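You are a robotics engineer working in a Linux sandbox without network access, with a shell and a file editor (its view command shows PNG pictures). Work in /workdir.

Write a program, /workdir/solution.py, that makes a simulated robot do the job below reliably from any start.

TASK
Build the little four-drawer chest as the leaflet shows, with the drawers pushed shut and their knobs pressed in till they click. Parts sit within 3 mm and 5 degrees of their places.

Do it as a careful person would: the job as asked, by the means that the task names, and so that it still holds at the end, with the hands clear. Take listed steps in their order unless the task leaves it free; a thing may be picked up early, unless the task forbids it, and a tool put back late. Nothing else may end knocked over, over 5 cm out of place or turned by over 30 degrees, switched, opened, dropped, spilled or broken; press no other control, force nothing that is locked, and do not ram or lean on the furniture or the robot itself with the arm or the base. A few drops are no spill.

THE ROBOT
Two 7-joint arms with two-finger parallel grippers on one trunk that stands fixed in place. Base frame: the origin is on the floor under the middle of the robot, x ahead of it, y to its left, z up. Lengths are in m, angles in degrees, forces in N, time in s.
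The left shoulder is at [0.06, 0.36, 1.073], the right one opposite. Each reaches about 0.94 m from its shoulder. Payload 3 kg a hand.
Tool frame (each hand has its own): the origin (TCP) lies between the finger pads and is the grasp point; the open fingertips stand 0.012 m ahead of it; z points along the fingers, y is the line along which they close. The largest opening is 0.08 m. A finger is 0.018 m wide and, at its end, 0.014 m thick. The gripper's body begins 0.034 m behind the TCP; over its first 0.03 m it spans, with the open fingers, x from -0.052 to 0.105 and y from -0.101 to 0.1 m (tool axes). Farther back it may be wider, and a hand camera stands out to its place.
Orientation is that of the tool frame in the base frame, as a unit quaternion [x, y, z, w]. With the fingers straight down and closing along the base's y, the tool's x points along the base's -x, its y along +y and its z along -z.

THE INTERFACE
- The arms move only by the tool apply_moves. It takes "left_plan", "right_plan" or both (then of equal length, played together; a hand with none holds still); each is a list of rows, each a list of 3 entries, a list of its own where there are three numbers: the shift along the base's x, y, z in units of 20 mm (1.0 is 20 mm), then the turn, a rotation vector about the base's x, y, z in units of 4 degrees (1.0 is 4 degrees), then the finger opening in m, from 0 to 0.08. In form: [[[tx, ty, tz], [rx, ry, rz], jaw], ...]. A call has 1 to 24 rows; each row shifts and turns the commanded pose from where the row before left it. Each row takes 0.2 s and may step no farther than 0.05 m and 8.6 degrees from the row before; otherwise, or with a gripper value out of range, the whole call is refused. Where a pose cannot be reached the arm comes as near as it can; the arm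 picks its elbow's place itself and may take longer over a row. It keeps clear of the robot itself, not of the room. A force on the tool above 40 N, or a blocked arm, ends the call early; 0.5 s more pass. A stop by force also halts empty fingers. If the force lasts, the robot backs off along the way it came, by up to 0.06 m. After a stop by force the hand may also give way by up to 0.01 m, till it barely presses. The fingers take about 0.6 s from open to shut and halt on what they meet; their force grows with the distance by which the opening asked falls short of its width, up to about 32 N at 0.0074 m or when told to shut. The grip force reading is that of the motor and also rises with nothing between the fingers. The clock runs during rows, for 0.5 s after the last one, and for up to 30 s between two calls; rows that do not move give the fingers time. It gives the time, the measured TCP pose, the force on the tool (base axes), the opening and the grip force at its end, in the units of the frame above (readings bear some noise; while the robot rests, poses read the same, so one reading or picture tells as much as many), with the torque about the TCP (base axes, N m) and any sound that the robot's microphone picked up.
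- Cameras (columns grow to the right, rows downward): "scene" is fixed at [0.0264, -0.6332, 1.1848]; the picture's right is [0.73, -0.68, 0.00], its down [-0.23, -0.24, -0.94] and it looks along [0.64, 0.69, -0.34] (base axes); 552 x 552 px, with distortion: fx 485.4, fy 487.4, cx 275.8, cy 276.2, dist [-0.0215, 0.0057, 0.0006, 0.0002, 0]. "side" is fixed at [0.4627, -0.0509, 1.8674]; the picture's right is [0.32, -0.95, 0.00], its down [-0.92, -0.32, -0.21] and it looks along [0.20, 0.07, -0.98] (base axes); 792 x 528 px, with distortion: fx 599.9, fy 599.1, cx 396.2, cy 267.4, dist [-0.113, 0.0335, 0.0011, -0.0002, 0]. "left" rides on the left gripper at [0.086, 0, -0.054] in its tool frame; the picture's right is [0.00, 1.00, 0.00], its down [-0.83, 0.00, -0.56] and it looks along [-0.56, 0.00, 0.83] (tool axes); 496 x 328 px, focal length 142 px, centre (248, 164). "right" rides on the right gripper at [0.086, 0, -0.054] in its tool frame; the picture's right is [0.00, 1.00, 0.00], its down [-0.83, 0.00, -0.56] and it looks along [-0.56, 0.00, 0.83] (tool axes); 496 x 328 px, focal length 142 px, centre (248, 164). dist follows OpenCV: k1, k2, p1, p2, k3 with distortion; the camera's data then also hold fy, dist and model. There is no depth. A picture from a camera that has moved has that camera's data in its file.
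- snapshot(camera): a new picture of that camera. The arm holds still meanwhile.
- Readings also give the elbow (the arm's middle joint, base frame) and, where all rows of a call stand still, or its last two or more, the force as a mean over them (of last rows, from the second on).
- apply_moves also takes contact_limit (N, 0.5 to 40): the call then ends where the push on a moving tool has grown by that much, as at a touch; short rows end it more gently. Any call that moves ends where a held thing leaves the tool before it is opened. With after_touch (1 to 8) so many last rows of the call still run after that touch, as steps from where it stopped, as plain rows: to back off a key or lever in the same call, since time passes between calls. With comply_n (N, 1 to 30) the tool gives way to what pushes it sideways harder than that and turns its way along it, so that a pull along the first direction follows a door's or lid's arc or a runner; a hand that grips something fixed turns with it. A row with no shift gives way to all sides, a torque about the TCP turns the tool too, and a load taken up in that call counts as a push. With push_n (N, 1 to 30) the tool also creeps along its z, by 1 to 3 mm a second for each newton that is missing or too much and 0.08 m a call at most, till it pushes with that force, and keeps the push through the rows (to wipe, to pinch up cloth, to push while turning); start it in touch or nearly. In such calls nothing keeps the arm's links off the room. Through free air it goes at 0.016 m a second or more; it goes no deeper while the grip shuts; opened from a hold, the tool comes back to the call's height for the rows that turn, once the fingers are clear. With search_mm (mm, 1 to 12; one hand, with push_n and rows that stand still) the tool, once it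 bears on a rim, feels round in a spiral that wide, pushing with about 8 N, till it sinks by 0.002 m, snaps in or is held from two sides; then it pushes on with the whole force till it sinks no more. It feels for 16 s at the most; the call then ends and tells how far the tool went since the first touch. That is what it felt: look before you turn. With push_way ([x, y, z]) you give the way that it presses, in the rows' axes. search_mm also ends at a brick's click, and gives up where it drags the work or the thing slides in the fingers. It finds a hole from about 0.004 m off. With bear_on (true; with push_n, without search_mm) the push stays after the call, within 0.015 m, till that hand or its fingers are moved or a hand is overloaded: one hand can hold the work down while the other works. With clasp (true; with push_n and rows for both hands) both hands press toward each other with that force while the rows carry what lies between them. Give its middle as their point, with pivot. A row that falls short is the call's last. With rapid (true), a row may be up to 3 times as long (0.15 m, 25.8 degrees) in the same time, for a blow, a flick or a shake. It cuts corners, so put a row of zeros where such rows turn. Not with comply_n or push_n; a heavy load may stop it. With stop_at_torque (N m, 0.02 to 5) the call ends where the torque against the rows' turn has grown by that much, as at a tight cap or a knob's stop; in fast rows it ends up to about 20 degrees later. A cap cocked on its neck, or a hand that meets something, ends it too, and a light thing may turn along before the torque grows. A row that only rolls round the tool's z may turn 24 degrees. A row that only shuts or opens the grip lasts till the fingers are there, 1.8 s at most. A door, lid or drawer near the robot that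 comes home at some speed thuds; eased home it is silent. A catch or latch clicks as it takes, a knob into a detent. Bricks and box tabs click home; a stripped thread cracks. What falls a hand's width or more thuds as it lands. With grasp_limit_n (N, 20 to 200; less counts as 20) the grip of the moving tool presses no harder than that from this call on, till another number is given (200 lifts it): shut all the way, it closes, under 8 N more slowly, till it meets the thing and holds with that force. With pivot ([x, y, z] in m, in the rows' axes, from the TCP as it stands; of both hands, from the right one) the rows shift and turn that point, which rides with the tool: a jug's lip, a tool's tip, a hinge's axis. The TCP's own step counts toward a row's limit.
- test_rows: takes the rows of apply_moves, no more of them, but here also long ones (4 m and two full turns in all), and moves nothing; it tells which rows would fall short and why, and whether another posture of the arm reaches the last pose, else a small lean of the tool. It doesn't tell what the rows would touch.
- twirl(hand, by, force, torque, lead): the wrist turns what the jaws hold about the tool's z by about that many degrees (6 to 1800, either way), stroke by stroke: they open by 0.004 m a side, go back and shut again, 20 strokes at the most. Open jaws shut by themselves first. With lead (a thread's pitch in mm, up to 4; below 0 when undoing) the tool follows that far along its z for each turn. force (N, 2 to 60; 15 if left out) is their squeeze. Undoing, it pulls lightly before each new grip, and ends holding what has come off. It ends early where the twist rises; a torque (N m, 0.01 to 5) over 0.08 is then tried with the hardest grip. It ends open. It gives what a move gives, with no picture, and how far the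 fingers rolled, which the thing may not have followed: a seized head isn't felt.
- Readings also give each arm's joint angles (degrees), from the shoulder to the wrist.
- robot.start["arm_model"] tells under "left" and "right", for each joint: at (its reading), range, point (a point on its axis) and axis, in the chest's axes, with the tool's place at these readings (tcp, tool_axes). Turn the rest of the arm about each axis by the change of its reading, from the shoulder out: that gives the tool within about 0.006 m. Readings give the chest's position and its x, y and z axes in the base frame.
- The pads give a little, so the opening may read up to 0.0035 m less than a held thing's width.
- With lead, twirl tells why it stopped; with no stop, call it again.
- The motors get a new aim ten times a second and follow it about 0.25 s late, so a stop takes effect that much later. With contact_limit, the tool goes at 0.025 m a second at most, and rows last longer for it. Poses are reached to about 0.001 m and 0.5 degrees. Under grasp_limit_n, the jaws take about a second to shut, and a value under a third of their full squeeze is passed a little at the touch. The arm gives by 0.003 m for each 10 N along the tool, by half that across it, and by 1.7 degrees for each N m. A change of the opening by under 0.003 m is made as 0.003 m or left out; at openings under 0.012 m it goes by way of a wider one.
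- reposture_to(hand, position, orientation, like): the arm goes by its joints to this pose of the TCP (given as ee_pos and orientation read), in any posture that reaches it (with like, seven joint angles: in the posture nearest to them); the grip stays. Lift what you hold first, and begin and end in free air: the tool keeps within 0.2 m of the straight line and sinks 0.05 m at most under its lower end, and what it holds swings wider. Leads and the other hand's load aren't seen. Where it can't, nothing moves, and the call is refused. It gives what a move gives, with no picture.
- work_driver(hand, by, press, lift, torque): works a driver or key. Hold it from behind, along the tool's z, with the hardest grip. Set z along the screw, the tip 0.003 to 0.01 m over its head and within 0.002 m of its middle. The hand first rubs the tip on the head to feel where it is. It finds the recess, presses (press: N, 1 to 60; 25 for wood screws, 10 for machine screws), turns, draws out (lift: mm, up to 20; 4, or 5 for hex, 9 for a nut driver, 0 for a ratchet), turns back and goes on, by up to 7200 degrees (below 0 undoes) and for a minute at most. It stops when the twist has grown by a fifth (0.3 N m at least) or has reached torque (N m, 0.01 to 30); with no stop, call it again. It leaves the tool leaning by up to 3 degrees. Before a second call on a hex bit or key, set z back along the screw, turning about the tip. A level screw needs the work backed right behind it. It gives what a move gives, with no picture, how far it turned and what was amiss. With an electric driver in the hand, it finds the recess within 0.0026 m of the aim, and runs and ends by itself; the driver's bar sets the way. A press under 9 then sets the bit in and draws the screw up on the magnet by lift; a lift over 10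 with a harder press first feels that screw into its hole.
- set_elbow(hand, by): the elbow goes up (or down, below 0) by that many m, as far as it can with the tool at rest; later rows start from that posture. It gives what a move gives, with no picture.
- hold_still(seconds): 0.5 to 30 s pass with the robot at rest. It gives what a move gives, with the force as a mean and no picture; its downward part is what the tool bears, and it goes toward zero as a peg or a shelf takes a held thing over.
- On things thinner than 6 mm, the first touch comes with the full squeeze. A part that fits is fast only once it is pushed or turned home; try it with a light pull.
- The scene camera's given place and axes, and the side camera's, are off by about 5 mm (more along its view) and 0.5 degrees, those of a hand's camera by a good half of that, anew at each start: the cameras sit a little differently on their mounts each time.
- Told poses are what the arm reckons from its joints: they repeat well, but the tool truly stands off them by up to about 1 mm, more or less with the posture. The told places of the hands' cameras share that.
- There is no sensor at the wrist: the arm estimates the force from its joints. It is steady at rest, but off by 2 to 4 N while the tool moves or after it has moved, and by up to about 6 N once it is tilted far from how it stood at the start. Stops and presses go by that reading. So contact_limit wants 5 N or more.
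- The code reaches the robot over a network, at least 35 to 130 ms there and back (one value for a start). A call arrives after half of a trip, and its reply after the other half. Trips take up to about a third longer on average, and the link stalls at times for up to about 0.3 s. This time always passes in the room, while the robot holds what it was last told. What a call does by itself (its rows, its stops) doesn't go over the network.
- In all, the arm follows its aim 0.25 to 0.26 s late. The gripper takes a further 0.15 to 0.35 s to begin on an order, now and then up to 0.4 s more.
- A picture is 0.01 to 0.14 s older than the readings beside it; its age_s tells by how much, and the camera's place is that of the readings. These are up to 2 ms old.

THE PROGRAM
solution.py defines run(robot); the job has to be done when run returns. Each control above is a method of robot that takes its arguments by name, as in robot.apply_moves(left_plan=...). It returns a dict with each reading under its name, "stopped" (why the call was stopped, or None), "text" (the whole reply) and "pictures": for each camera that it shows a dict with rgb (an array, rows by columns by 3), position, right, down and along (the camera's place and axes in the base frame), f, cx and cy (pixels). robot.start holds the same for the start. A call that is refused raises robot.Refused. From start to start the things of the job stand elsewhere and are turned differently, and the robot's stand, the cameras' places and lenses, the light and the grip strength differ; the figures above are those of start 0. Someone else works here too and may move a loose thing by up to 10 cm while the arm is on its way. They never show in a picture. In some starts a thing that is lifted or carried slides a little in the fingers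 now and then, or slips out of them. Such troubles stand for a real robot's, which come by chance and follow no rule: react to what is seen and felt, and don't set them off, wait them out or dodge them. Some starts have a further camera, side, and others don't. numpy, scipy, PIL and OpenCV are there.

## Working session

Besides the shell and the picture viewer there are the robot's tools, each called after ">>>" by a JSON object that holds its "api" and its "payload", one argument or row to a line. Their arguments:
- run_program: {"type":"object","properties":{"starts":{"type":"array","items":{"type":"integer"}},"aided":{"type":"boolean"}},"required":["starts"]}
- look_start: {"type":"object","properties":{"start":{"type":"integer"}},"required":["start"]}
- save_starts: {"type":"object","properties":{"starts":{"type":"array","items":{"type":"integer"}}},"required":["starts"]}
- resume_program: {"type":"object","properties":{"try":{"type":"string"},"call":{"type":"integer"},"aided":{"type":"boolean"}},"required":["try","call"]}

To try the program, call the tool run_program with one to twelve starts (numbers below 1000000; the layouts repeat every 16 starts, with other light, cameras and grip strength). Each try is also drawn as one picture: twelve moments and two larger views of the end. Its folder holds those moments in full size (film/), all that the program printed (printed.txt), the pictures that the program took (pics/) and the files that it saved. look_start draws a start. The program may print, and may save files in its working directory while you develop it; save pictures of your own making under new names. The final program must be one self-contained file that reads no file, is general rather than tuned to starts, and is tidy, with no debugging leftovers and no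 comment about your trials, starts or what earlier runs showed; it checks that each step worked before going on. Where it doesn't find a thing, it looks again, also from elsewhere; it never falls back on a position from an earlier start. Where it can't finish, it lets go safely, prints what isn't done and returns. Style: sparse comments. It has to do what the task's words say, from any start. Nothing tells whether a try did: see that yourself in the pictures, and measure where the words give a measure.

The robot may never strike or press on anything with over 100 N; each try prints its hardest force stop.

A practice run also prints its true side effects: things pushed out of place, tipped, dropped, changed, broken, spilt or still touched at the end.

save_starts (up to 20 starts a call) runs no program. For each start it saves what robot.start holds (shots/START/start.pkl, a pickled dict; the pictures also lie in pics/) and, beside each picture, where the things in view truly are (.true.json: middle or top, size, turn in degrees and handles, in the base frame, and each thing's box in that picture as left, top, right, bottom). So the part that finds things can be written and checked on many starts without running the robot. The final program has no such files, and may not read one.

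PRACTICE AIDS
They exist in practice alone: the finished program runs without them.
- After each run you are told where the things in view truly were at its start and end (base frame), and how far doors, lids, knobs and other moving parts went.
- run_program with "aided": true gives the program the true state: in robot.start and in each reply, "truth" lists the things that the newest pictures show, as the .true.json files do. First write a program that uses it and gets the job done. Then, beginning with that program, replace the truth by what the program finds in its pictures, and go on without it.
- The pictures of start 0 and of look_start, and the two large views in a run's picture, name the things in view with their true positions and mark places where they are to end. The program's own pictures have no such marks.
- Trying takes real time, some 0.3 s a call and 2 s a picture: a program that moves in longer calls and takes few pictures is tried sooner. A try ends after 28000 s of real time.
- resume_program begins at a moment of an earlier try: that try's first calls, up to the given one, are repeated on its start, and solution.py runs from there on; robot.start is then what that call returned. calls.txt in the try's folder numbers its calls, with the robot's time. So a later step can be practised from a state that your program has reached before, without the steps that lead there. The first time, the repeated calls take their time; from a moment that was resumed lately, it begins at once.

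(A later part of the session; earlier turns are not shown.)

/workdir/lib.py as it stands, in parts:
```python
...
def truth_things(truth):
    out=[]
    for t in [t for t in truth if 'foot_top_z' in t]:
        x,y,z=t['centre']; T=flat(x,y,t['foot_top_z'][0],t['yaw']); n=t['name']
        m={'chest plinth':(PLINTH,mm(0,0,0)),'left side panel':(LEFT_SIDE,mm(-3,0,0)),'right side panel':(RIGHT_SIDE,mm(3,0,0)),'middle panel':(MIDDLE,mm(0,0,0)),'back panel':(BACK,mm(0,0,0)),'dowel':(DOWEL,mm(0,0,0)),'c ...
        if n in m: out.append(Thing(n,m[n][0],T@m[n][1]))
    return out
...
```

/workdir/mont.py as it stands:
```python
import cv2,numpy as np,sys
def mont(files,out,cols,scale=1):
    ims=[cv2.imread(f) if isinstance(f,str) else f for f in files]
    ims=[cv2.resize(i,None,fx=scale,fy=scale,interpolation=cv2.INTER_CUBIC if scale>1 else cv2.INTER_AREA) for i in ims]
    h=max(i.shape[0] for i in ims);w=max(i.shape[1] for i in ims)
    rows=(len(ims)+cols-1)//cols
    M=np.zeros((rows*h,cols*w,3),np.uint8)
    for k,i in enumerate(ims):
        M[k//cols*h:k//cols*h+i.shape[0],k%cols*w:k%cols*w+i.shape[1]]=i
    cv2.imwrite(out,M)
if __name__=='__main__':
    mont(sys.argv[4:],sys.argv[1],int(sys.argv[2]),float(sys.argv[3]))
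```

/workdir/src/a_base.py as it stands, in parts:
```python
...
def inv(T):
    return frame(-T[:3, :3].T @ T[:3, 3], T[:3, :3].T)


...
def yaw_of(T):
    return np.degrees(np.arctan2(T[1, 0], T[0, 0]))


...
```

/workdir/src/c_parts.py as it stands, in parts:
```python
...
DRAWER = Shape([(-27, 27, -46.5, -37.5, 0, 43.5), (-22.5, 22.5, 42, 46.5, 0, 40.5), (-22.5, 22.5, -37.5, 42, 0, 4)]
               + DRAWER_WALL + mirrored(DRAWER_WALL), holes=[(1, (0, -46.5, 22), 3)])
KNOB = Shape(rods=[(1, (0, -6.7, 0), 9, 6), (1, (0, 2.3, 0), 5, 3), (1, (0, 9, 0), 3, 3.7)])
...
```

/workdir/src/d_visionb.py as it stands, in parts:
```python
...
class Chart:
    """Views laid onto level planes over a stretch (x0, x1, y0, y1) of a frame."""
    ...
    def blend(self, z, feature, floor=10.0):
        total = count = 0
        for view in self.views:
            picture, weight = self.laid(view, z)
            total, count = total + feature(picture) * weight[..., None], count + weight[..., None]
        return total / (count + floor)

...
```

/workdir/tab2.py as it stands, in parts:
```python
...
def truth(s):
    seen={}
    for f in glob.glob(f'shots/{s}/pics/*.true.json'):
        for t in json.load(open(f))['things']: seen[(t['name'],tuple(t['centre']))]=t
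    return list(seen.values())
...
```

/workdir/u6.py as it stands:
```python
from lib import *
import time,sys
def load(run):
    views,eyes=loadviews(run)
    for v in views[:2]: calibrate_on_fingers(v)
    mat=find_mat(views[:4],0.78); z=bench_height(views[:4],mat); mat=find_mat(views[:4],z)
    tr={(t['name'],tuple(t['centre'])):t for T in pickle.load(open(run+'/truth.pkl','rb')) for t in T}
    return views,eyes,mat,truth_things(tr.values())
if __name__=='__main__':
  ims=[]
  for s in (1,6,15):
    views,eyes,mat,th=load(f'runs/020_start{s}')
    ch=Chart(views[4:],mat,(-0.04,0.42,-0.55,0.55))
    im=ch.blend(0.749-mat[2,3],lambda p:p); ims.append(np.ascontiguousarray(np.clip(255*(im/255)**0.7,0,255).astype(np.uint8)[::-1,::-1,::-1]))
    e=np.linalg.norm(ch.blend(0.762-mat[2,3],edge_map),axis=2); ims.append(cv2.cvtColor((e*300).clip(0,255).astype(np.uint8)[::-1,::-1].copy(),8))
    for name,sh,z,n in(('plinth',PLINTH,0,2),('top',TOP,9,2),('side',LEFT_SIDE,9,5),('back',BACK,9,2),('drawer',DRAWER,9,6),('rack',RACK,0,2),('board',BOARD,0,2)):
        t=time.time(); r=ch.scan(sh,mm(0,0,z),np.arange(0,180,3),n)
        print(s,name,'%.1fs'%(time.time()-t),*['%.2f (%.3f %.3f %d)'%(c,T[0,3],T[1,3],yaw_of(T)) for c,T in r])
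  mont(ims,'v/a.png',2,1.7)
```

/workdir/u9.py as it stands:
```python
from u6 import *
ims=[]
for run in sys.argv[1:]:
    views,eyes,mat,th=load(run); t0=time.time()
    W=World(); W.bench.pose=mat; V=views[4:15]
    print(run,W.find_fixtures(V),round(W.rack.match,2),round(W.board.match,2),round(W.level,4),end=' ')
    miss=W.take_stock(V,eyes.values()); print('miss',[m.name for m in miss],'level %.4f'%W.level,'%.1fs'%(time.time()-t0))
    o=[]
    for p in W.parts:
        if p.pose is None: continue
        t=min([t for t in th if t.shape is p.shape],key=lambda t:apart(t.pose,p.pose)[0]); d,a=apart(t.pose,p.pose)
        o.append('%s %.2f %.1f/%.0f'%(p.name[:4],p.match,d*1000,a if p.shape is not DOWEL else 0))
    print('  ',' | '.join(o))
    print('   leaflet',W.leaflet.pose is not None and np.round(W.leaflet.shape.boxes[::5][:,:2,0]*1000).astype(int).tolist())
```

```bash
cd /workdir && cat lib.py mv.py tab.py tab2.py; ls shots runs; cat e7.py
```

```text
import glob,pickle,json
exec(''.join(open(f).read() for f in sorted(glob.glob('/workdir/src/[a-z]_*.py'))))
from mont import mont
def overlay(v,things,scale=3,crop=None,scene=(),dots=True):
    im=np.clip(255*(v.rgb[:,:,::-1]/255.)**0.75,0,255).astype(np.uint8)
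    im=cv2.resize(im,None,fx=scale,fy=scale,interpolation=cv2.INTER_CUBIC)
    allp=[]
    for t in things:
        if t.pose is None: continue
        P,px,n,l,_=v.edges(t,list(things)+list(scene),crowd=0)
        allp.append(px)
        if dots:
            for p in px: cv2.circle(im,tuple(np.round(((p+0.5)*scale-0.5)*16).astype(int)),12,(255,255,0),-1,cv2.LINE_AA,4)
    if crop=='auto':
        a=np.vstack(allp); crop=(max(0,a[:,0].min()-8),a[:,0].max()+8,max(0,a[:,1].min()-8),a[:,1].max()+8) if len(a) else None
    if crop: im=im[int(crop[2]*scale):int(crop[3]*scale),int(crop[0]*scale):int(crop[1]*scale)]
    return np.ascontiguousarray(im[::-1,::-1])
def truth_things(truth):
    out=[]
    for t in [t for t in truth if 'foot_top_z' in t]:
        x,y,z=t['centre']; T=flat(x,y,t['foot_top_z'][0],t['yaw']); n=t['name']
        m={'chest plinth':(PLINTH,mm(0,0,0)),'left side panel':(LEFT_SIDE,mm(-3,0,0)),'right side panel':(RIGHT_SIDE,mm(3,0,0)),'middle panel':(MIDDLE,mm(0,0,0)),'back panel':(BACK,mm(0,0,0)),'dowel':(DOWEL,mm(0,0,0)),'chest top':(TOP,mm(0,0,0)),'small drawer':(DRAWER,mm(0,0,0)),'drawer knob':(KNOB,mm(0,0,10))}
        if n in m: out.append(Thing(n,m[n][0],T@m[n][1]))
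    return out
def show(T): 
    return '%s r%s'%(np.round(T[:3,3]*1000,2),np.round(Rotation.from_matrix(T[:3,:3]).as_euler('xyz',degrees=True),2))
def loadlog(f):
    log=pickle.load(open(f,'rb')); eyes={h:Eye(h) for h in HANDS}
    views=[View(p,eyes[h],r[h+'_gripper_width']) for h,r,p,t in log]
    return log,eyes,views
np.set_printoptions(suppress=True,linewidth=160)
def loadfit(run):
    log,eyes,views=loadlog(run+'/log.pkl')
    th=truth_things(max([l[3] for l in log],key=len))
    E,Ps=pickle.load(open(run+'/fit.pkl','rb'))
    for h in eyes: eyes[h].pose=E[h]
    for t,P in zip(th,Ps): t.pose=P
    return views,th
def fuse(pairs,ax,val,ur,vr,res=0.1,grid=5,dmax=0.2,scene=(),gamma=0.7):
    """pairs (view,thing); plane axis ax = val (mm) in the part's frame"""
    us=np.arange(ur[0],ur[1],res);vs=np.arange(vr[1],vr[0],-res)
    a,b=[i for i in range(3) if i!=ax]
    P=np.zeros((len(vs),len(us),3));P[...,a]=us[None];P[...,b]=vs[:,None];P[...,ax]=val
    S=np.zeros((len(vs),len(us),3));W=np.zeros((len(vs),len(us),1))+1e-9
    for v,t in pairs:
        T=v.placed(t); X=move(T,P*MM); d=X.mean((0,1))-v.camera[:3,3]; D=np.linalg.norm(d)
        if D>dmax: continue
        c=abs(T[:3,ax]@d/D)
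        Xs=X[::5,::5]; m=v.sees(Xs.reshape(-1,3),scene).reshape(Xs.shape[:2])
        m=cv2.resize(m.astype(np.float32),X.shape[1::-1])[...,None]*(c/D**2)**3
        im=v.sample(v.project(X)); S+=im*m; W+=m
    im=np.clip(255*(np.clip(S/W,0,255)/255)**gamma,0,255).astype(np.uint8)[...,::-1].copy()
    for g in np.arange(np.ceil(ur[0]/grid),ur[1]/grid)*grid:
        x=int(round((g-ur[0])/res)); cv2.putText(im,str(int(g)),(x-8,12),0,0.35,(0,255,255))
        for h in np.arange(np.ceil(vr[0]/grid),vr[1]/grid)*grid: cv2.circle(im,(x,int(round((vr[1]-h)/res))),1,(255,255,0),-1)
    for h in np.arange(np.ceil(vr[0]/grid),vr[1]/grid)*grid: cv2.putText(im,str(int(h)),(0,int(round((vr[1]-h)/res))+4),0,0.35,(0,255,255))
    return im
def loadpic(f,eye,jaw=0.08):
    d=json.load(open(f[:-4]+'.json')); d['rgb']=cv2.imread(f)[:,:,::-1]
    return View(d,eye,jaw)
def loadviews(run):
    out=[];eyes={h:Eye(h) for h in HANDS}
    with open(run+'/views.pkl','rb') as f:
        while 1:
            try: h,d,jaw,o,E=pickle.load(f)
            except EOFError: break
            out.append(View(d,eyes[h],jaw,o)); out[-1].then=E
    return out,eyes
import cv2,sys,numpy as np
from mont import mont
out,cols,scale=sys.argv[1],int(sys.argv[2]),float(sys.argv[3])
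ims=[]
for f in sys.argv[4:]:
    i=cv2.imread(f)
    if i.shape[0]==328: i=i[::-1,::-1][30:]
    i=(255*(i/255.)**0.7).astype(np.uint8)
    ims.append(np.ascontiguousarray(i))
mont(ims,out,cols,scale)
import json,glob,pickle,sys
for s in map(int,sys.argv[1:]):
    d=pickle.load(open(f'shots/{s}/start.pkl','rb'))
    print('== start',s,list(d['pictures']),d['left_ee_pos'],d['right_ee_pos'],d['chest position'], 'sh',d['arm_model']['left']['point'][0])
    seen={}
    for f in glob.glob(f'shots/{s}/pics/*.true.json'):
        for t in json.load(open(f))['things']:
            seen[(t['name'],tuple(t['centre']))]=t
    for k,t in sorted(seen.items()):
        print('  ',t['name'],t['centre'],t['size'],t['yaw'],t['tilt'],t['foot_top_z'],{k:v for k,v in t.items() if k not in('name','centre','size','yaw','tilt','foot_top_z','box')} or '')
import json,glob,pickle,sys,numpy as np
def truth(s):
    seen={}
    for f in glob.glob(f'shots/{s}/pics/*.true.json'):
        for t in json.load(open(f))['things']: seen[(t['name'],tuple(t['centre']))]=t
    return list(seen.values())
if __name__=='__main__':
  for s in range(22):
    d=pickle.load(open(f'shots/{s}/start.pkl','rb')); T=truth(s)
    g=lambda n:[t for t in T if t['name']==n]
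    sh=np.array(d['arm_model']['left']['point'][1])+d['chest position']
    f=lambda t:'(%.3f %.3f %4d)'%(t['centre'][0],t['centre'][1],t['yaw'])
    top=g('chest top')
    print(s,np.round(sh,2),'pl',*[f(t) for t in g('chest plinth')],'top',*[f(t)+' %.2f'%np.hypot(*(np.array(t['centre'][:2])-sh[:2])) for t in top],'back',*[f(t) for t in g('back panel')],'dow',*['(%.3f %.3f %s)'%(*t['centre'][:2],'R' if t['centre'][2]>0.76 else 'm') for t in g('dowel')],'k',*[f(t) for t in sorted(g('drawer knob'),key=lambda t:-t['centre'][1])[:1]])
runs:
002_start10
004_start6
005_start7
006_start14
006_start4
007_start14
007_start4
008_start12
009_start7
010_start7
011_start7
012_start7
013_start7
014_start7
015_start7
016_start7
017_start7
018_start7
019_start7
020_start1
020_start15
020_start5
020_start6

shots:
0
1
10
100
1001
11
12
13
14
15
16
17
18
19
2
20
2002
21
3
3003
33
4
4004
49
5
5005
6
6006
7
7007
8
9
def run(robot):
    st=dict(robot.start)
    if 'arm_model' not in st: st['arm_model']=pickle.load(open('/workdir/shots/7/start.pkl','rb'))['arm_model']
    robot.start=st
    L,R=make_arms(robot)
    L.eye.pose=nudged(MOUNT,np.array([-0.156,-1.237,1.716,-4.64,-2.32,-1.62])*1e-3)
    def truth(*names):
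        r=robot.snapshot(camera='side'); print('   truth',[(t['name'][:7],t['centre'],t['yaw'],t['tilt']) for t in r['truth'] if t['name'][:7] in names and t['centre'][1]>0]); return r['truth']
    A=R

    P=flat(0.702,0.046,0.74,-90); A.jaw=0
    T=P@tool_at((-0.034,0.035,0.132+0.0124),90)
    L.go(at_height(T,1.02),raised(T,0.01),jaw=0); L.shift([0,0,-0.015],5,contact_limit=6); L.rest(4,push_n=28,bear_on=True)
    print(A.width,show(A.pose),A.force)
    for n in (6,8,10,12,14,17,20,24):
        r=A.rest(6,push_n=n,push_way=[1,0,0]); print(n,show(A.pose),A.force,L.force,[l for l in r['text'].split('\n') if 'click' in l or 'sound' in l],[k for k in r if 'sound' in k])
        truth('chest p','drawer ')
        if 'click' in r['text']: break
    A.grip(0.03); A.shift([-0.03,0,0],3); A.look(); L.shift([0,0,0.1],3)
```

View /workdir/start0/pics/000_side.png

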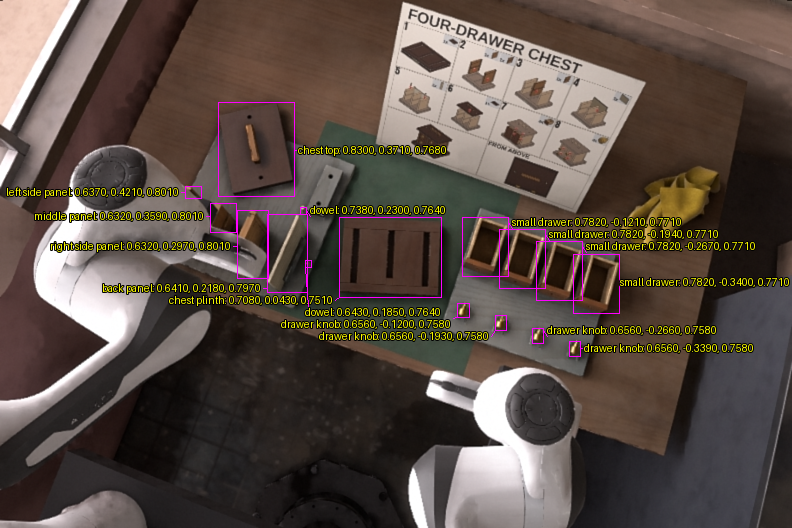

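View /workdir/start0/pics/000_scene.png

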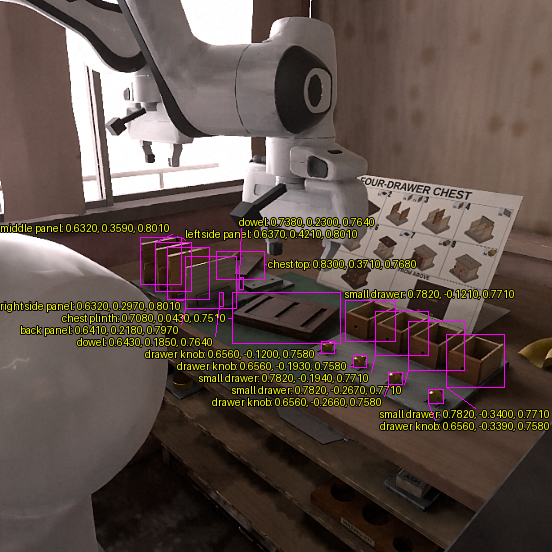

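```bash
cd /workdir && python3 tab2.py | head -16; cat e3.py e4.py e5.py e6.py
```

```text
0 [0.06 0.36 1.07] pl (0.708 0.043  106) top (0.830 0.371   32) 0.77 back (0.641 0.218   -2) dow (0.738 0.230 R) (0.643 0.185 R) k (0.656 -0.120  -90)
1 [0.06 0.36 1.07] pl (0.624 -0.445  118) top (0.880 -0.256 -140) 1.03 back (0.673 -0.234  -50) dow (0.725 -0.261 R) (0.468 -0.349 m) k (0.450 -0.478 -135)
2 [0.06 0.36 1.07] pl (0.829 0.030  175) top (0.815 0.331   74) 0.76 back (0.650 0.210    0) dow (0.656 0.157 m) (0.676 0.130 m) k (0.656 -0.120  -90)
3 [0.06 0.36 1.07] pl (0.875 0.051 -179) top (0.833 0.362   88) 0.77 back (0.700 0.210    0) dow (0.785 0.235 R) (0.724 0.146 m) k (0.706 -0.120  -90)
4 [0.06 0.36 1.07] pl (0.758 -0.007   84) top (0.796 0.301  -89) 0.74 back (0.648 0.154    1) dow (0.642 0.033 m) (0.752 0.129 R) k (0.656 -0.170  -90)
5 [0.06 0.36 1.07] pl (0.808 0.084   84) top (0.824 0.400   60) 0.76 back (0.632 0.252   -2) dow (0.626 0.100 m) (0.638 0.125 m) k (0.656 -0.070  -90)
6 [0.06 0.36 1.07] pl (0.777 0.035  -88) top (0.824 0.368   -4) 0.76 back (0.650 0.210    0) dow (0.822 0.157 m) (0.741 0.236 R) k (0.651 -0.123  -88)
7 [0.06 0.36 1.07] pl (0.825 0.044  -88) top (0.872 0.327  174) 0.81 back (0.692 0.220    0) dow (0.774 0.160 m) (0.686 0.199 R) k (0.706 -0.120  -90)
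8 [0.06 0.36 1.07] pl (0.821 0.041  -98) top (0.843 0.350  -11) 0.78 back (0.689 0.210    3) dow (0.771 0.176 R) (0.691 0.069 m) k (0.692 -0.121  -89)
9 [0.06 0.36 1.07] pl (0.828 0.005  176) top (0.864 0.335  -64) 0.80 back (0.704 0.208   -1) dow (0.790 0.194 R) (0.697 0.024 m) k (0.706 -0.120  -90)
10 [0.06 0.36 1.07] pl (0.716 0.089   -8) top (0.823 0.345 -179) 0.76 back (0.650 0.260    0) dow (0.628 0.207 m) (0.733 0.267 R) k (0.656 -0.070  -90)
11 [0.06 0.36 1.07] pl (0.853 0.009    9) top (0.851 0.328  109) 0.79 back (0.693 0.207    2) dow (0.721 0.098 m) k (0.706 -0.120  -90)
12 [0.06 0.36 1.07] pl (0.754 -0.084 -177) top (0.830 0.247   11) 0.78 back (0.650 0.110    0) dow (0.838 0.051 m) k (0.656 -0.220  -90)
13 [0.06 0.36 1.07] pl (0.859 0.053  -10) top (0.849 0.362  -90) 0.79 back (0.700 0.216    0) dow (0.698 0.045 m) (0.694 0.076 m) k (0.708 -0.117  -91)
14 [0.06 0.36 1.07] pl (0.761 -0.018 -100) top (0.781 0.306   89) 0.72 back (0.644 0.169    1) dow (0.633 0.095 m) (0.661 0.107 m) k (0.656 -0.170  -90)
15 [0.06 0.36 1.07] pl (0.837 -0.005  -89) top (0.835 0.314  -91) 0.78 back (0.682 0.172   -1) dow (0.685 -0.006 m) (0.683 0.049 m) k (0.681 -0.187  -83)
def run(robot):
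    st=dict(robot.start)
    if 'arm_model' not in st: print('no arm model in resume', list(st)); st['arm_model']=pickle.load(open('/workdir/shots/7/start.pkl','rb'))['arm_model']
    robot.start=st
    L,R=make_arms(robot)
    L.eye.pose=nudged(MOUNT,np.array([-0.156,-1.237,1.716,-4.64,-2.32,-1.62])*1e-3)
    def truth(*names):
        r=robot.snapshot(camera='side'); print('   truth',[(t['name'][:7],t['centre'],t['yaw'],t['tilt']) for t in r['truth'] if t['name'][:5] in names]); return r['truth']
    A=L
    A.go(tool_at((0.5,0.3,1.0),0))
    th=truth_things(truth('chest','middl','left ','right','back ','dowel')); D={t.name:t for t in th}
    pl=D['chest plinth']
    def pick(p,G,jaw):
        A.go(at_height(p.pose@G,0.95),raised(p.pose@G,0.04),jaw=jaw); A.rest()
        v=A.look(); fit([v],{p:sigmas(2,2,0.3,0,0,1)},th); print(p.name,show(p.pose),round(p.match,2),p.count)
        A.go(raised(p.pose@G,0.01),p.pose@G,pace=0.02); A.settle(p.pose@G)
        A.grip(0); A.rest(); say(A,'gripped')
        p.pose=inv(A.pose)@p.pose; p.hand=A.hand; print(' in hand',show(inv(G)),show(p.pose))
        r=A.shift([0,0,0.035],6); r=A.go(at_height(A.pose,A.pose[2,3]+0.88-(A.pose@p.pose)[2,3])); A.rest(); say(A,'lifted',r)
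        v=A.look(); sd=fit([v],{p:sigmas(2,.3,2,1,2,.5)},th); print(' seen',show(p.pose),round(p.match,2),p.count,np.round(sd*1000,1))
    def put(p,target,hover,depth,refs,jaw,push=20):
        goal=lambda up: raised(target(),up*MM)@inv(p.pose)
        r=A.go(at_height(goal(0),max(A.pose[2,3],goal(hover+20)[2,3]))); say(A,'over',r)
        if A.width<0.002: raise Trouble('lost')
        r=A.go(goal(hover+4),contact_limit=8); A.rest()
        if A.width<0.002: raise Trouble('lost')
        for k in range(2):
            fr={p:sigmas(1,.3,1,.5,1,.3)}; fr.update({t:sigmas(1,1,0.5,0,0,1) for t in refs})
            v=A.look(); sd=fit([v],fr,th)
            print(' seen',show(p.pose),round(p.match,2),[(show(t.pose),round(t.match,2)) for t in refs])
            A.settle(goal(hover),0.3*MM,6)
        rel=lambda: inv(target())@A.pose@p.pose
        print(' rel',show(rel()))
        r=A.shift([0,0,-(hover+depth)*MM],12,contact_limit=6); say(A,'down',r); print(' rel',show(rel()))
        if rel()[2,3]>(hover-6)*MM:
            r=A.rest(2,push_n=10,search_mm=3); say(A,'search',r); print(' rel',show(rel()))
        r=A.rest(6,push_n=push); say(A,'push',r); print(' rel',show(rel()))
        v=A.look()
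        A.grip(jaw); p.pose=A.pose@p.pose; p.hand=None
        A.shift([0,0,0.04],4); A.look(); A.go(at_height(A.pose,0.97))
    p=D['back panel']
    G=mm(-34,0,95.5-8)@turn('z',180 if abs(wrap(yaw_of(p.pose)))>90 else 0)@DOWN
    pick(p,G,0.025)
    sgn=1
    put(p,lambda: pl.pose@mm(0,47.3,22)@turn('z',0),96+2.5,3,[D['left side panel'],D['right side panel'],pl],0.018)
    truth('back ','chest')
    for p,s in zip([t for t in th if t.name=='dowel'],(D['left side panel'],D['right side panel'])):
        p.pose=flat(*p.pose[:3,3],0)
        pick(p,mm(0,0,33)@DOWN,0.025)
        put(p,lambda: flat(*move(s.pose,[0,-0.003,0.104-0.018]),0),18+2.5,3,[s],0.02)
        truth('dowel')
def run(robot):
    st=dict(robot.start)
    if 'arm_model' not in st: print('no arm model in resume', list(st)); st['arm_model']=pickle.load(open('/workdir/shots/7/start.pkl','rb'))['arm_model']
    robot.start=st
    L,R=make_arms(robot)
    L.eye.pose=nudged(MOUNT,np.array([-0.156,-1.237,1.716,-4.64,-2.32,-1.62])*1e-3)
    def truth(*names):
        r=robot.snapshot(camera='side'); print('   truth',[(t['name'][:7],t['centre'],t['yaw'],t['tilt']) for t in r['truth'] if t['name'][:5] in names]); return r['truth']
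    A=L
    A.go(tool_at((0.5,0.3,1.0),0))
    th=truth_things(truth('chest','middl','left ','right','back ','dowel')); D={t.name:t for t in th}
    pl=D['chest plinth']
    def pick(p,G,jaw):
        A.go(at_height(p.pose@G,0.92),raised(p.pose@G,0.04),jaw=jaw); A.rest()
        v=A.look(); fit([v],{p:sigmas(2,2,0.3,0,0,1)},th); print(p.name,show(p.pose),round(p.match,2),p.count)
        A.go(raised(p.pose@G,0.01),p.pose@G,pace=0.02); A.settle(p.pose@G)
        A.grip(0); A.rest(); say(A,'gripped')
        p.pose=inv(A.pose)@p.pose; p.hand=A.hand; print(' in hand',show(inv(G)),show(p.pose))
        [A.shift([0,0,0.005],2) for k in range(3)]; A.look(); r=A.shift([0,0,0.02],6); r=A.go(at_height(A.pose,A.pose[2,3]+0.88-(A.pose@p.pose)[2,3])); A.rest(); say(A,'lifted',r)
        v=A.look(); sd=fit([v],{p:sigmas(2,.3,2,1,2,.5)},th); print(' seen',show(p.pose),round(p.match,2),p.count,np.round(sd*1000,1))
    def put(p,target,hover,depth,refs,jaw,push=20):
        goal=lambda up: raised(target(),up*MM)@inv(p.pose)
        r=A.go(at_height(goal(0),max(A.pose[2,3],goal(hover+20)[2,3]))); say(A,'over',r)
        if A.width<0.002: raise Trouble('lost')
        r=A.go(goal(hover+4),contact_limit=8); A.rest()
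        if A.width<0.002: raise Trouble('lost')
        for k in range(2):
            fr={p:sigmas(1,.3,1,.5,1,.3)}; fr.update({t:sigmas(1,1,0.5,0,0,1) for t in refs})
            v=A.look(); sd=fit([v],fr,th)
            print(' seen',show(p.pose),round(p.match,2),[(show(t.pose),round(t.match,2)) for t in refs])
            A.settle(goal(hover),0.3*MM,6)
        rel=lambda: inv(target())@A.pose@p.pose
        print(' rel',show(rel()))
        r=A.shift([0,0,-(hover+depth)*MM],12,contact_limit=6); say(A,'down',r); print(' rel',show(rel()))
        if rel()[2,3]>(hover-6)*MM:
            r=A.rest(2,push_n=10,search_mm=3); say(A,'search',r); print(' rel',show(rel()))
        r=A.rest(6,push_n=push); say(A,'push',r); print(' rel',show(rel()))
        v=A.look()
        A.grip(jaw); p.pose=A.pose@p.pose; p.hand=None
        A.shift([0,0,0.04],4); A.look(); A.go(at_height(A.pose,0.97))

    p=D['chest top']
    G=mm(0,0,33)@tool_at((0,0,0),180,20)
    print(A.can_follow(at_height(p.pose@G,0.92),p.pose@G))
    pick(p,G,0.04)
    ds=[t for t in th if t.name=='dowel']
    put(p,lambda: pl.pose@mm(0,0,118)@turn('z',180),16+3,3,ds+[pl],0.04)
    truth('chest','dowel')
    log=[]
    for d,h,t in (((0,-0.11,0.06),90,10),((0.034,-0.10,0.06),90,20),((-0.034,-0.09,0.09),90,20),((-0.08,-0.12,0.08),60,10)):
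        T=pl.pose@tool_at(d,h,t)
        if not log: A.go(tool_at((0.55,0.1,0.98),0),at_height(T,0.95))
        A.go(T,contact_limit=10 if not log else 20); A.rest(); r=robot.snapshot(camera='left'); log.append(('left',{k:v for k,v in A.state.items() if k!='pictures'},r['pictures']['left'],r['truth']))
    pickle.dump(log,open('log.pkl','wb'))
    A.go(raised(A.pose,0.15),tool_at((0.55,0.35,1.0),0))
def run(robot):
    st=dict(robot.start)
    if 'arm_model' not in st: st['arm_model']=pickle.load(open('/workdir/shots/7/start.pkl','rb'))['arm_model']
    robot.start=st
    L,R=make_arms(robot)
    L.eye.pose=nudged(MOUNT,np.array([-0.156,-1.237,1.716,-4.64,-2.32,-1.62])*1e-3)
    def truth(*names):
        r=robot.snapshot(camera='side'); print('   truth',[(t['name'][:7],t['centre'],t['yaw'],t['tilt']) for t in r['truth'] if t['name'][:7] in names]); return r['truth']
    A=R
    A.go(tool_at((0.45,-0.3,1.0),0))
    th=truth_things(truth()); D={t.name:t for t in th}
    pl=D['chest plinth']; pl.pose=flat(0.6942,0.0456,0.74,-88)
    ds=sorted([t for t in th if t.name=='small drawer'],key=lambda t:-t.pose[1,3])
    m=ds[2].pose[:3,3]*[1,1,0]; views=[]
    for d,h,t in [((-0.05,0,0.87),0,20),((-0.08,-0.05,0.87),60,0),((-0.08,0,0.87),0,-10),((-0.08,0,0.87),-70,0)]:
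        A.go(tool_at(m+d,h,t)); A.rest(); views.append(A.look())
    A.eye.pose=nudged(MOUNT,np.array([-5.8,-0.9,0.9,0,2.3,-6.3])*1e-3)
    fr={t:sigmas(1,1,.5,0,0,1) for t in ds}; fr[A.eye]=sigmas(1,1,1,.3,.3,.3); fit(views,fr,th)
    print('eye',between(MOUNT,A.eye.pose)*1000,[round(t.match,2) for t in ds])
    A.go(tool_at((0.6,-0.25,1.0),0))
    r=A.reposture(tool_at((0.68,-0.25,0.92),0,47,True),np.radians([34,44,-9,104,-123,18,-32])); print(A.reading('joint angles'))
    G=tool_at(np.array([0,-46.5+5,43.5-5])*MM,90,47,True)
    for p,(x,z) in zip(ds[1:],((-PITCH/2,22),(PITCH/2,22),(-PITCH/2,72.5),(PITCH/2,72.5))):
        T=p.pose@G; pre=T@mm(0,0,-40)
        print('can',A.can_follow(raised(pre,0.03),T))
        A.go(at_height(pre,0.86),pre,jaw=0.06); A.rest()
        v=A.look(); fit([v],{p:sigmas(2,2,0.3,0,0,1)},th); print(p.name,show(p.pose),round(p.match,2),p.count)
        T=p.pose@G
        A.settle(T@mm(0,0,-22)); r=A.go(T,pace=0.005,contact_limit=6); A.settle(T) if not r['stopped'] else print('stopped')
        A.grip(0); A.rest()
        p.pose=inv(A.pose)@p.pose; p.hand=A.hand; print(' in hand',A.width,show(p.pose@G))
        A.shift([0,0,0.01],4); A.shift([0,0,0.06],5); A.rest()
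        if A.width<0.04: raise Trouble('lost')
        v=A.look(); sd=fit([v],{p:sigmas(2,.3,2,1,2,1)},th); print(' seen',show(p.pose@G),round(p.match,2),p.count,np.round(sd*1000,1))
        target=lambda: pl.pose@mm(x,-3.5,z+1)
        goal=lambda out: target()@mm(0,-out,0)@inv(p.pose)
        print('can',A.can_follow(at_height(goal(120),0.86),goal(120),goal(40)))
        A.go(at_height(goal(120)@np.eye(4),A.pose[2,3]) if 0 else frame([goal(120)[0,3],A.pose[1,3],0.86],A.pose[:3,:3]),at_height(goal(120),0.86),goal(120),goal(100)); A.rest()
        if A.width<0.04: raise Trouble('lost')
        for k in range(2):
            v=A.look(); sd=fit([v],{p:sigmas(1,.3,1,.5,1,.5),pl:sigmas(1,1,0.5,0,0,1)},th)
            print(' seen',show(p.pose@G),round(p.match,2),show(pl.pose),round(pl.match,2))
            A.settle(goal(97),0.3*MM,6)
        rel=lambda: inv(target())@A.pose@p.pose
        print(' rel',show(rel()))
        f=pl.pose[:3,1]
        r=A.shift(f*0.057,20,contact_limit=5); print(' rel',show(rel()),r['stopped'] and 'stop',A.force); A.look()
        if rel()[1,3]<-0.06: raise Trouble('stuck')
        A.grip(0.066); p.pose=A.pose@p.pose; p.hand=None
        A.shift(-f*0.03,3); A.grip(0.0)
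        S=target()@tool_at(np.array([0,-46.5-15,26])*MM,90,47,True)
        A.go(shifted(S,-f*0.055)); r=A.shift(f*0.058,20,contact_limit=5); print(' shut',show(inv(target())@A.pose),r['stopped'] and 'stop',A.force); A.look()
        A.shift(-f*0.06,3); A.go(at_height(A.pose,0.86),frame([A.pose[0,3],-0.25,0.86],A.pose[:3,:3]))
        truth('chest p','small d')
def run(robot):
    st=dict(robot.start)
    if 'arm_model' not in st: st['arm_model']=pickle.load(open('/workdir/shots/7/start.pkl','rb'))['arm_model']
    robot.start=st
    L,R=make_arms(robot)
    L.eye.pose=nudged(MOUNT,np.array([-0.156,-1.237,1.716,-4.64,-2.32,-1.62])*1e-3)
    def truth(*names):
        r=robot.snapshot(camera='side'); print('   truth',[(t['name'][:7],t['centre'],t['yaw'],t['tilt']) for t in r['truth'] if t['name'][:7] in names]); return r['truth']
    A=R

    A.eye.pose=nudged(MOUNT,np.array([-5.42,-0.93,0.88,-1.38,0.55,-4.85])*1e-3)
    th=truth_things(truth()); D={t.name:t for t in th}
    pl=D['chest plinth']; pl.pose=flat(0.695,0.0456,0.74,-88)
    pl.shape=joined([(PLINTH,(0,0,0)),(LEFT_SIDE,(-PITCH,3,14)),(RIGHT_SIDE,(PITCH,3,14)),(MIDDLE,(0,-3.5,14)),(BACK,(0,47.3,22)),(TOP,(0,0,118))])
    th=[t for t in th if t.name in('chest plinth','small drawer','drawer knob')]
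    if A.width>0.04:
        A.jaw=0; G=tool_at(np.array([0,-46.5+5,43.5-5])*MM,90,47,True); p=Thing('d',DRAWER,inv(G)); p.hand='right'; x,z=-PITCH/2,72.5
        th=[t for t in th if t.pose[2,3]<0.8 or t.name!='small drawer']
        v=A.look(); sd=fit([v],{p:sigmas(2,.3,2,1,2,1)},th); print(' seen',show(p.pose@G),round(p.match,2),p.count,np.round(sd*1000,1))
        target=lambda: pl.pose@mm(x,-3.5,z+1)
        goal=lambda out: target()@mm(0,-out,0)@inv(p.pose)
        print('can',A.can_follow(at_height(goal(120),0.86),goal(120),goal(40)))
        A.go(at_height(goal(120)@np.eye(4),A.pose[2,3]) if 0 else frame([goal(120)[0,3],A.pose[1,3],0.86],A.pose[:3,:3]),at_height(goal(120),0.86),goal(120),goal(100)); A.rest()
        if A.width<0.04: raise Trouble('lost')
        for k in range(2):
            v=A.look(); sd=fit([v],{p:sigmas(1,.3,1,.5,1,.5),pl:sigmas(1,1,0.5,0,0,1)},th)
            print(' seen',show(p.pose@G),round(p.match,2),show(pl.pose),round(pl.match,2))
            A.settle(goal(97),0.3*MM,6)
        rel=lambda: inv(target())@A.pose@p.pose
        print(' rel',show(rel()))
        f=pl.pose[:3,1]
        r=A.shift(f*0.057,20,contact_limit=5); print(' rel',show(rel()),r['stopped'] and 'stop',A.force); A.look()
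        if rel()[1,3]<-0.06: raise Trouble('stuck')
        A.grip(0.066); p.pose=A.pose@p.pose; p.hand=None
        A.shift(-f*0.03,3); A.grip(0.0)
        S=target()@tool_at(np.array([0,-46.5-15,26])*MM,90,47,True)
        A.go(shifted(S,-f*0.055)); r=A.shift(f*0.058,20,contact_limit=5); print(' shut',show(inv(target())@A.pose),r['stopped'] and 'stop',A.force); A.look()
        A.shift(-f*0.06,3); A.go(at_height(A.pose,0.86),frame([A.pose[0,3],-0.25,0.86],A.pose[:3,:3]))
        truth('chest p','small d')
    th=[t for t in th if t.name!='drawer knob']
    p=Thing('knob',KNOB,flat(0.7064,-0.2665,0.758,-90))
    G=tool_at(np.array([0,-11,9.3])*MM,90,47,True)
    T=p.pose@G
    A.go(at_height(T,0.86),raised(T,0.03),jaw=0.03); A.rest()
    v=A.look(); fit([v],{p:sigmas(2,2,0.1,0,0,1)},th); print(p.name,show(p.pose),round(p.match,2),p.count)
    T=p.pose@G
    A.settle(raised(T,0.008)); r=A.go(T,pace=0.003,contact_limit=6); A.settle(T) if not r['stopped'] else print('stopped')
    A.grip(0); A.rest()
    p.pose=inv(A.pose)@p.pose; p.hand=A.hand; print(' in hand',A.width,show(p.pose@G))
    A.shift([0,0,0.01],4); A.shift([0,0,0.02],5); A.rest()
    if A.width<0.01: raise Trouble('lost')
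    v=A.look(); sd=fit([v],{p:sigmas(1,.3,1,.5,3,.5)},th); print(' seen',show(p.pose@G),round(p.match,2),p.count,np.round(sd*1000,1))
    d=Thing('d',DRAWER,pl.pose@mm(-PITCH/2,-2.5,22))
    target=lambda: d.pose@mm(0,-46.5-5.5,22)
    goal=lambda out: target()@mm(0,-out,0)@inv(p.pose)
    A.go(frame([goal(60)[0,3],A.pose[1,3],0.80],A.pose[:3,:3]),goal(60),goal(40),pace=0.02); A.rest()
    if A.width<0.01: raise Trouble('lost')
    v=A.look(); sd=fit([v],{p:sigmas(1,.3,1,.5,2,.5),pl:sigmas(1,1,0.1,0,0,1),d:sigmas(1,.5,.1,0,0,.5)},th)
    print(' seen',show(p.pose@G),round(p.match,2),show(pl.pose),round(pl.match,2),show(d.pose),d.match)
    A.go(goal(10)); A.settle(goal(10),0.3*MM,6); A.look()
    rel=lambda: inv(target())@A.pose@p.pose
    print(' rel',show(rel()))
    f=pl.pose[:3,1]
    for k in range(9):
        r=A.shift(f*0.002,3); A.rest(); print(' rel',show(rel()),A.force, [ (t['centre']) for t in robot.snapshot(camera='side')['truth'] if t['name']=='chest plinth'],'click' in r['text'])
    A.look()
```

```bash
cd /workdir && python3 u9.py runs/020_start5 runs/020_start6 2>&1 | tail -20; python3 u6.py | head -30
```

```text
runs/020_start5 True 0.48 0.46 0.7431 miss ['plinth', 'back panel', 'drawer', 'knob'] level 0.7421 4.3s
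   left 0.72 2.2/0 | righ 0.56 3.7/0 | midd 0.91 2.3/0 | dowe 0.60 2.2/0 | dowe 0.59 2.1/0 | top 0.82 2.2/179 | draw 0.75 2.2/0 | draw 0.71 2.3/0 | draw 0.70 2.4/0 | knob 0.67 2.1/1 | knob 0.69 2.2/0 | knob 0.67 2.4/0
   leaflet [[280, -480], [396, -280], [396, -240], [392, -200], [392, -160], [388, -120], [388, -80], [388, -40], [384, 0], [384, 40], [300, 80], [304, 120], [304, 160], [312, 200], [360, 240], [392, 280], [356, 320], [368, 360], [372, 400]]
runs/020_start6 True 0.47 0.65 0.7425 miss ['middle panel', 'back panel', 'dowel'] level 0.7420 4.7s
   plin 0.92 2.5/0 | left 0.63 5.3/0 | righ 0.36 9.1/0 | dowe 0.66 2.7/0 | top 0.83 3.2/0 | draw 0.59 2.4/1 | draw 0.83 2.4/1 | draw 0.92 2.5/1 | draw 0.92 2.7/1 | knob 0.76 2.6/0 | knob 0.72 2.3/1 | knob 0.67 2.0/0 | knob 0.68 2.2/0
   leaflet [[280, -560], [280, -520], [280, -480], [308, -440], [320, -400], [320, -360], [304, -320], [304, -280], [304, -240], [304, -200], [280, -160], [280, -120], [312, -80], [304, -40], [304, 0], [280, 40], [280, 80], [280, 120], [336, 160], [336, 200], [336, 240], [372, 280], [384, 320], [320, 360], [280, 400], [280, 440], [280, 480], [280, 520]]
1 plinth 0.4s 0.42 (0.625 -0.444 117) 0.30 (0.475 -0.655 45)
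1 top 0.4s 0.38 (0.881 -0.255 39) 0.28 (0.398 -0.684 129)
1 side 0.3s 0.37 (0.766 -0.127 39) 0.36 (0.719 -0.171 39) 0.32 (0.818 -0.089 39) 0.32 (0.758 -0.135 39) 0.30 (0.453 -0.631 45)
1 back 0.2s 0.54 (0.672 -0.233 129) 0.41 (0.375 -0.494 45)
1 drawer 0.3s 0.46 (0.487 -0.617 45) 0.43 (0.436 -0.668 45) 0.39 (0.537 -0.564 45) 0.34 (0.386 -0.719 45) 0.25 (0.752 -0.152 39) 0.22 (0.450 -0.654 42)
1 rack 0.4s 0.28 (0.432 -0.562 45) 0.26 (0.385 -0.609 45)
1 board 0.1s 0.38 (0.429 -0.610 45) 0.30 (0.452 -0.587 45)
6 plinth 0.4s 0.40 (0.775 0.033 92) 0.32 (0.795 -0.229 92)
6 top 0.3s 0.35 (0.821 0.365 176) 0.29 (0.755 -0.157 2)
6 side 0.3s 0.36 (0.633 0.285 89) 0.33 (0.631 0.335 89) 0.33 (0.629 0.347 89) 0.31 (0.643 0.219 86) 0.31 (0.657 0.219 89)
6 back 0.2s 0.48 (0.651 0.209 176) 0.42 (0.617 -0.191 92)
6 drawer 0.3s 0.47 (0.777 -0.195 92) 0.45 (0.777 -0.267 92) 0.40 (0.775 -0.125 92) 0.36 (0.781 -0.337 92) 0.25 (0.777 -0.317 92) 0.25 (0.635 0.323 92)
6 rack 0.3s 0.28 (0.697 -0.193 89) 0.26 (0.699 -0.267 89)
6 board 0.1s 0.32 (0.731 -0.229 92) 0.26 (0.731 -0.199 92)
15 plinth 0.3s 0.42 (0.836 -0.006 90) 0.33 (0.830 -0.282 96)
15 top 0.4s 0.40 (0.835 0.314 87) 0.30 (0.686 0.186 177)
15 side 0.3s 0.38 (0.667 0.248 90) 0.35 (0.665 0.312 90) 0.30 (0.674 0.182 87) 0.29 (0.669 0.376 90) 0.28 (0.692 0.182 90)
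15 back 0.2s 0.52 (0.682 0.172 177) 0.39 (0.659 -0.247 96)
15 drawer 0.3s 0.50 (0.819 -0.244 96) 0.45 (0.830 -0.316 96) 0.41 (0.807 -0.174 96) 0.35 (0.836 -0.388 96) 0.27 (0.826 -0.370 96) 0.25 (0.820 -0.298 96)
15 rack 0.3s 0.29 (0.739 -0.250 93) 0.28 (0.746 -0.324 96)
15 board 0.1s 0.37 (0.772 -0.286 96) 0.28 (0.769 -0.260 96)
```

```bash
cd /workdir && cat > u10.py <<'EOF'
from lib import *
from tab2 import truth
for s in list(range(22))+[33,49,100,1001,2002,3003]:
    th=truth_things(truth(s)); D={t.name:t for t in th}
    o='%4d '%s
    if 'middle panel' in D:
        M=D['middle panel'].pose
        for n in('left side panel','right side panel','back panel','chest top'):
            if n in D:
                X=inv(M)@D[n].pose; o+='(%.1f %.1f %.0f) '%(X[0,3]*1e3,X[1,3]*1e3,yaw_of(X))
    ds=[t for t in th if t.shape is DRAWER]; ks=[t for t in th if t.shape is KNOB]
    if ds:
        M=ds[0].pose; M=min(ds,key=lambda t:(inv(M)@t.pose)[0,3]).pose
        o+=' | '+' '.join('(%.0f %.0f %.0f)'%(X[0,3]*1e3,X[1,3]*1e3,yaw_of(X)) for X in sorted([inv(M)@t.pose for t in ds[:]+ks],key=lambda X:(round(X[1,3],1),X[0,3]))[::3])
    print(o)
EOF
python3 u10.py
```

```text
   0 (-65.1 2.8 0) (65.0 2.2 0) (140.6 13.9 90) (-18.9 197.5 124)  | (-1 -126 0) (218 -126 0) (146 -0 0)
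   1 (-65.7 3.0 -0) (64.5 3.2 -0) (139.2 15.0 90) (-5.2 164.9 -0)  | (-1 -125 -0) (218 -125 -0) (146 0 -0)
   2 (-65.0 3.0 0) (65.0 3.0 0) (140.0 15.0 90) (19.0 180.0 164)  | (-1 -126 0) (218 -126 0) (146 -0 0)
   3 (-65.0 3.0 0) (65.0 3.0 0) (140.0 15.0 90) (-12.0 148.0 178)  | (-1 -126 0) (218 -126 0) (146 -0 0)
   4 (-65.0 3.1 -0) (65.0 1.9 -0) (140.3 13.6 90) (-4.1 164.1 -0)  | (-1 -126 0) (218 -126 0) (146 -0 0)
   5 (-65.1 2.8 0) (64.9 3.2 0) (140.6 14.9 90) (-14.0 201.6 152)  | (-1 -126 0) (218 -126 0) (146 0 0)
   6 (-65.0 3.0 0) (65.0 3.0 0) (140.0 15.0 90) (-18.0 189.0 86)  | (-1 -126 0) (218 -128 0) (146 -1 0)
   7 (-65.0 3.0 0) (65.0 3.0 0) (140.0 15.0 90) (33.0 195.0 -96)  | (-1 -126 0) (218 -126 0) (146 -0 0)
   8 (-64.9 3.2 -0) (65.3 3.7 -0) (140.0 15.7 90) (8.3 176.8 76)  | (-1 -126 -0) (218 -127 -0) (146 -1 -0)
   9 (-65.1 2.9 0) (65.0 3.1 0) (139.8 15.4 90) (10.0 173.2 27)  | (-1 -126 0) (218 -126 0) (146 -0 0)
  10 (-65.0 3.0 0) (65.0 3.0 0) (140.0 15.0 90) (55.0 188.0 -89)  | (-1 -126 0) (218 -126 0) (146 0 0)
  11 (-65.0 2.2 0) (65.1 2.8 0) (140.6 15.1 90) (25.2 177.2 -163)  | (-1 -126 0) (218 -126 0) (146 -0 0)
  12 (-65.0 3.0 0) (65.0 3.0 0) (140.0 15.0 90) (3.0 195.0 101)  | (-1 -126 0) (218 -126 0) (146 -0 0)
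  13 (-65.0 3.0 0) (65.0 4.0 0) (140.0 16.0 90) (-6.0 165.0 0)  | (-1 -125 0) (218 -124 0) (146 1 0)
  14 (-64.9 4.1 -0) (65.1 2.9 -0) (140.3 14.6 90) (5.7 153.9 178)  | (-1 -126 0) (218 -126 0) (146 -0 0)
  15 (-65.1 2.9 0) (65.0 3.1 0) (139.8 14.4 90) (-4.9 164.9 0)  | (-0 -125 0) (218 -126 0) (146 0 0)
  16 (-65.1 2.8 0) (65.0 2.2 0) (140.6 13.9 90) (-18.9 197.5 124)  | (-1 -126 0) (218 -126 0) (146 -0 0)
  17 (-65.7 3.0 -0) (64.5 3.2 -0) (139.2 15.0 90) (-5.2 164.9 -0)  | (-1 -125 -0) (218 -125 -0) (146 0 -0)
  18 (-65.0 3.0 0) (65.0 3.0 0) (140.0 15.0 90) (19.0 180.0 164)  | (-1 -126 0) (218 -126 0) (146 -0 0)
  19 (-65.0 3.0 0) (65.0 3.0 0) (140.0 15.0 90) (-12.0 148.0 178)  | (-1 -126 0) (218 -126 0) (146 -0 0)
  20 (-65.0 3.1 -0) (65.0 1.9 -0) (140.3 13.6 90) (-4.1 164.1 -0)  | (-1 -126 0) (218 -126 0) (146 -0 0)
  21 (-65.1 2.8 0) (64.9 3.2 0) (140.6 14.9 90) (-14.0 201.6 152)  | (-1 -126 0) (218 -126 0) (146 0 0)
  33 (-65.7 3.0 -0) (64.5 3.2 -0) (139.2 15.0 90) (-5.2 164.9 -0)  | (-1 -125 -0) (218 -125 -0) (146 0 -0)
  49 (-65.7 3.0 -0) (64.5 3.2 -0) (139.2 15.0 90) (-5.2 164.9 -0)  | (-1 -125 -0) (218 -125 -0) (146 0 -0)
 100 (-65.0 3.1 -0) (65.0 1.9 -0) (140.3 13.6 90) (-4.1 164.1 -0)  | (-1 -126 0) (218 -126 0) (146 -0 0)
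1001 (-65.1 2.9 0) (65.0 3.1 0) (139.8 15.4 90) (10.0 173.2 27)  | (-1 -126 0) (218 -126 0) (146 -0 0)
2002 (-65.0 3.0 0) (65.0 3.0 0) (140.0 15.0 90) (19.0 180.0 164)  | (-1 -126 0) (218 -126 0) (146 -0 0)
3003 (-65.0 2.2 0) (65.1 2.8 0) (140.6 15.1 90) (25.2 177.2 -163)  | (-1 -126 0) (218 -126 0) (146 -0 0)
```

```bash
cd /workdir && cat > u11.py <<'EOF'
from u6 import *
ims=[]
for s in (1,5,6,15):
    views,eyes,mat,th=load(f'runs/020_start{s}')
    ch=Chart(views[4:],mat,(-0.04,0.46,-0.55,0.55))
    im=ch.blend(0.755-mat[2,3],lambda p:p,1); ims.append(np.ascontiguousarray(np.clip(255*(im/255)**0.7,0,255).astype(np.uint8)[::-1,::-1,::-1]))
mont(ims,'v/a.png',2,1.6)
EOF
python3 u11.py
```

```text
(no output)
```

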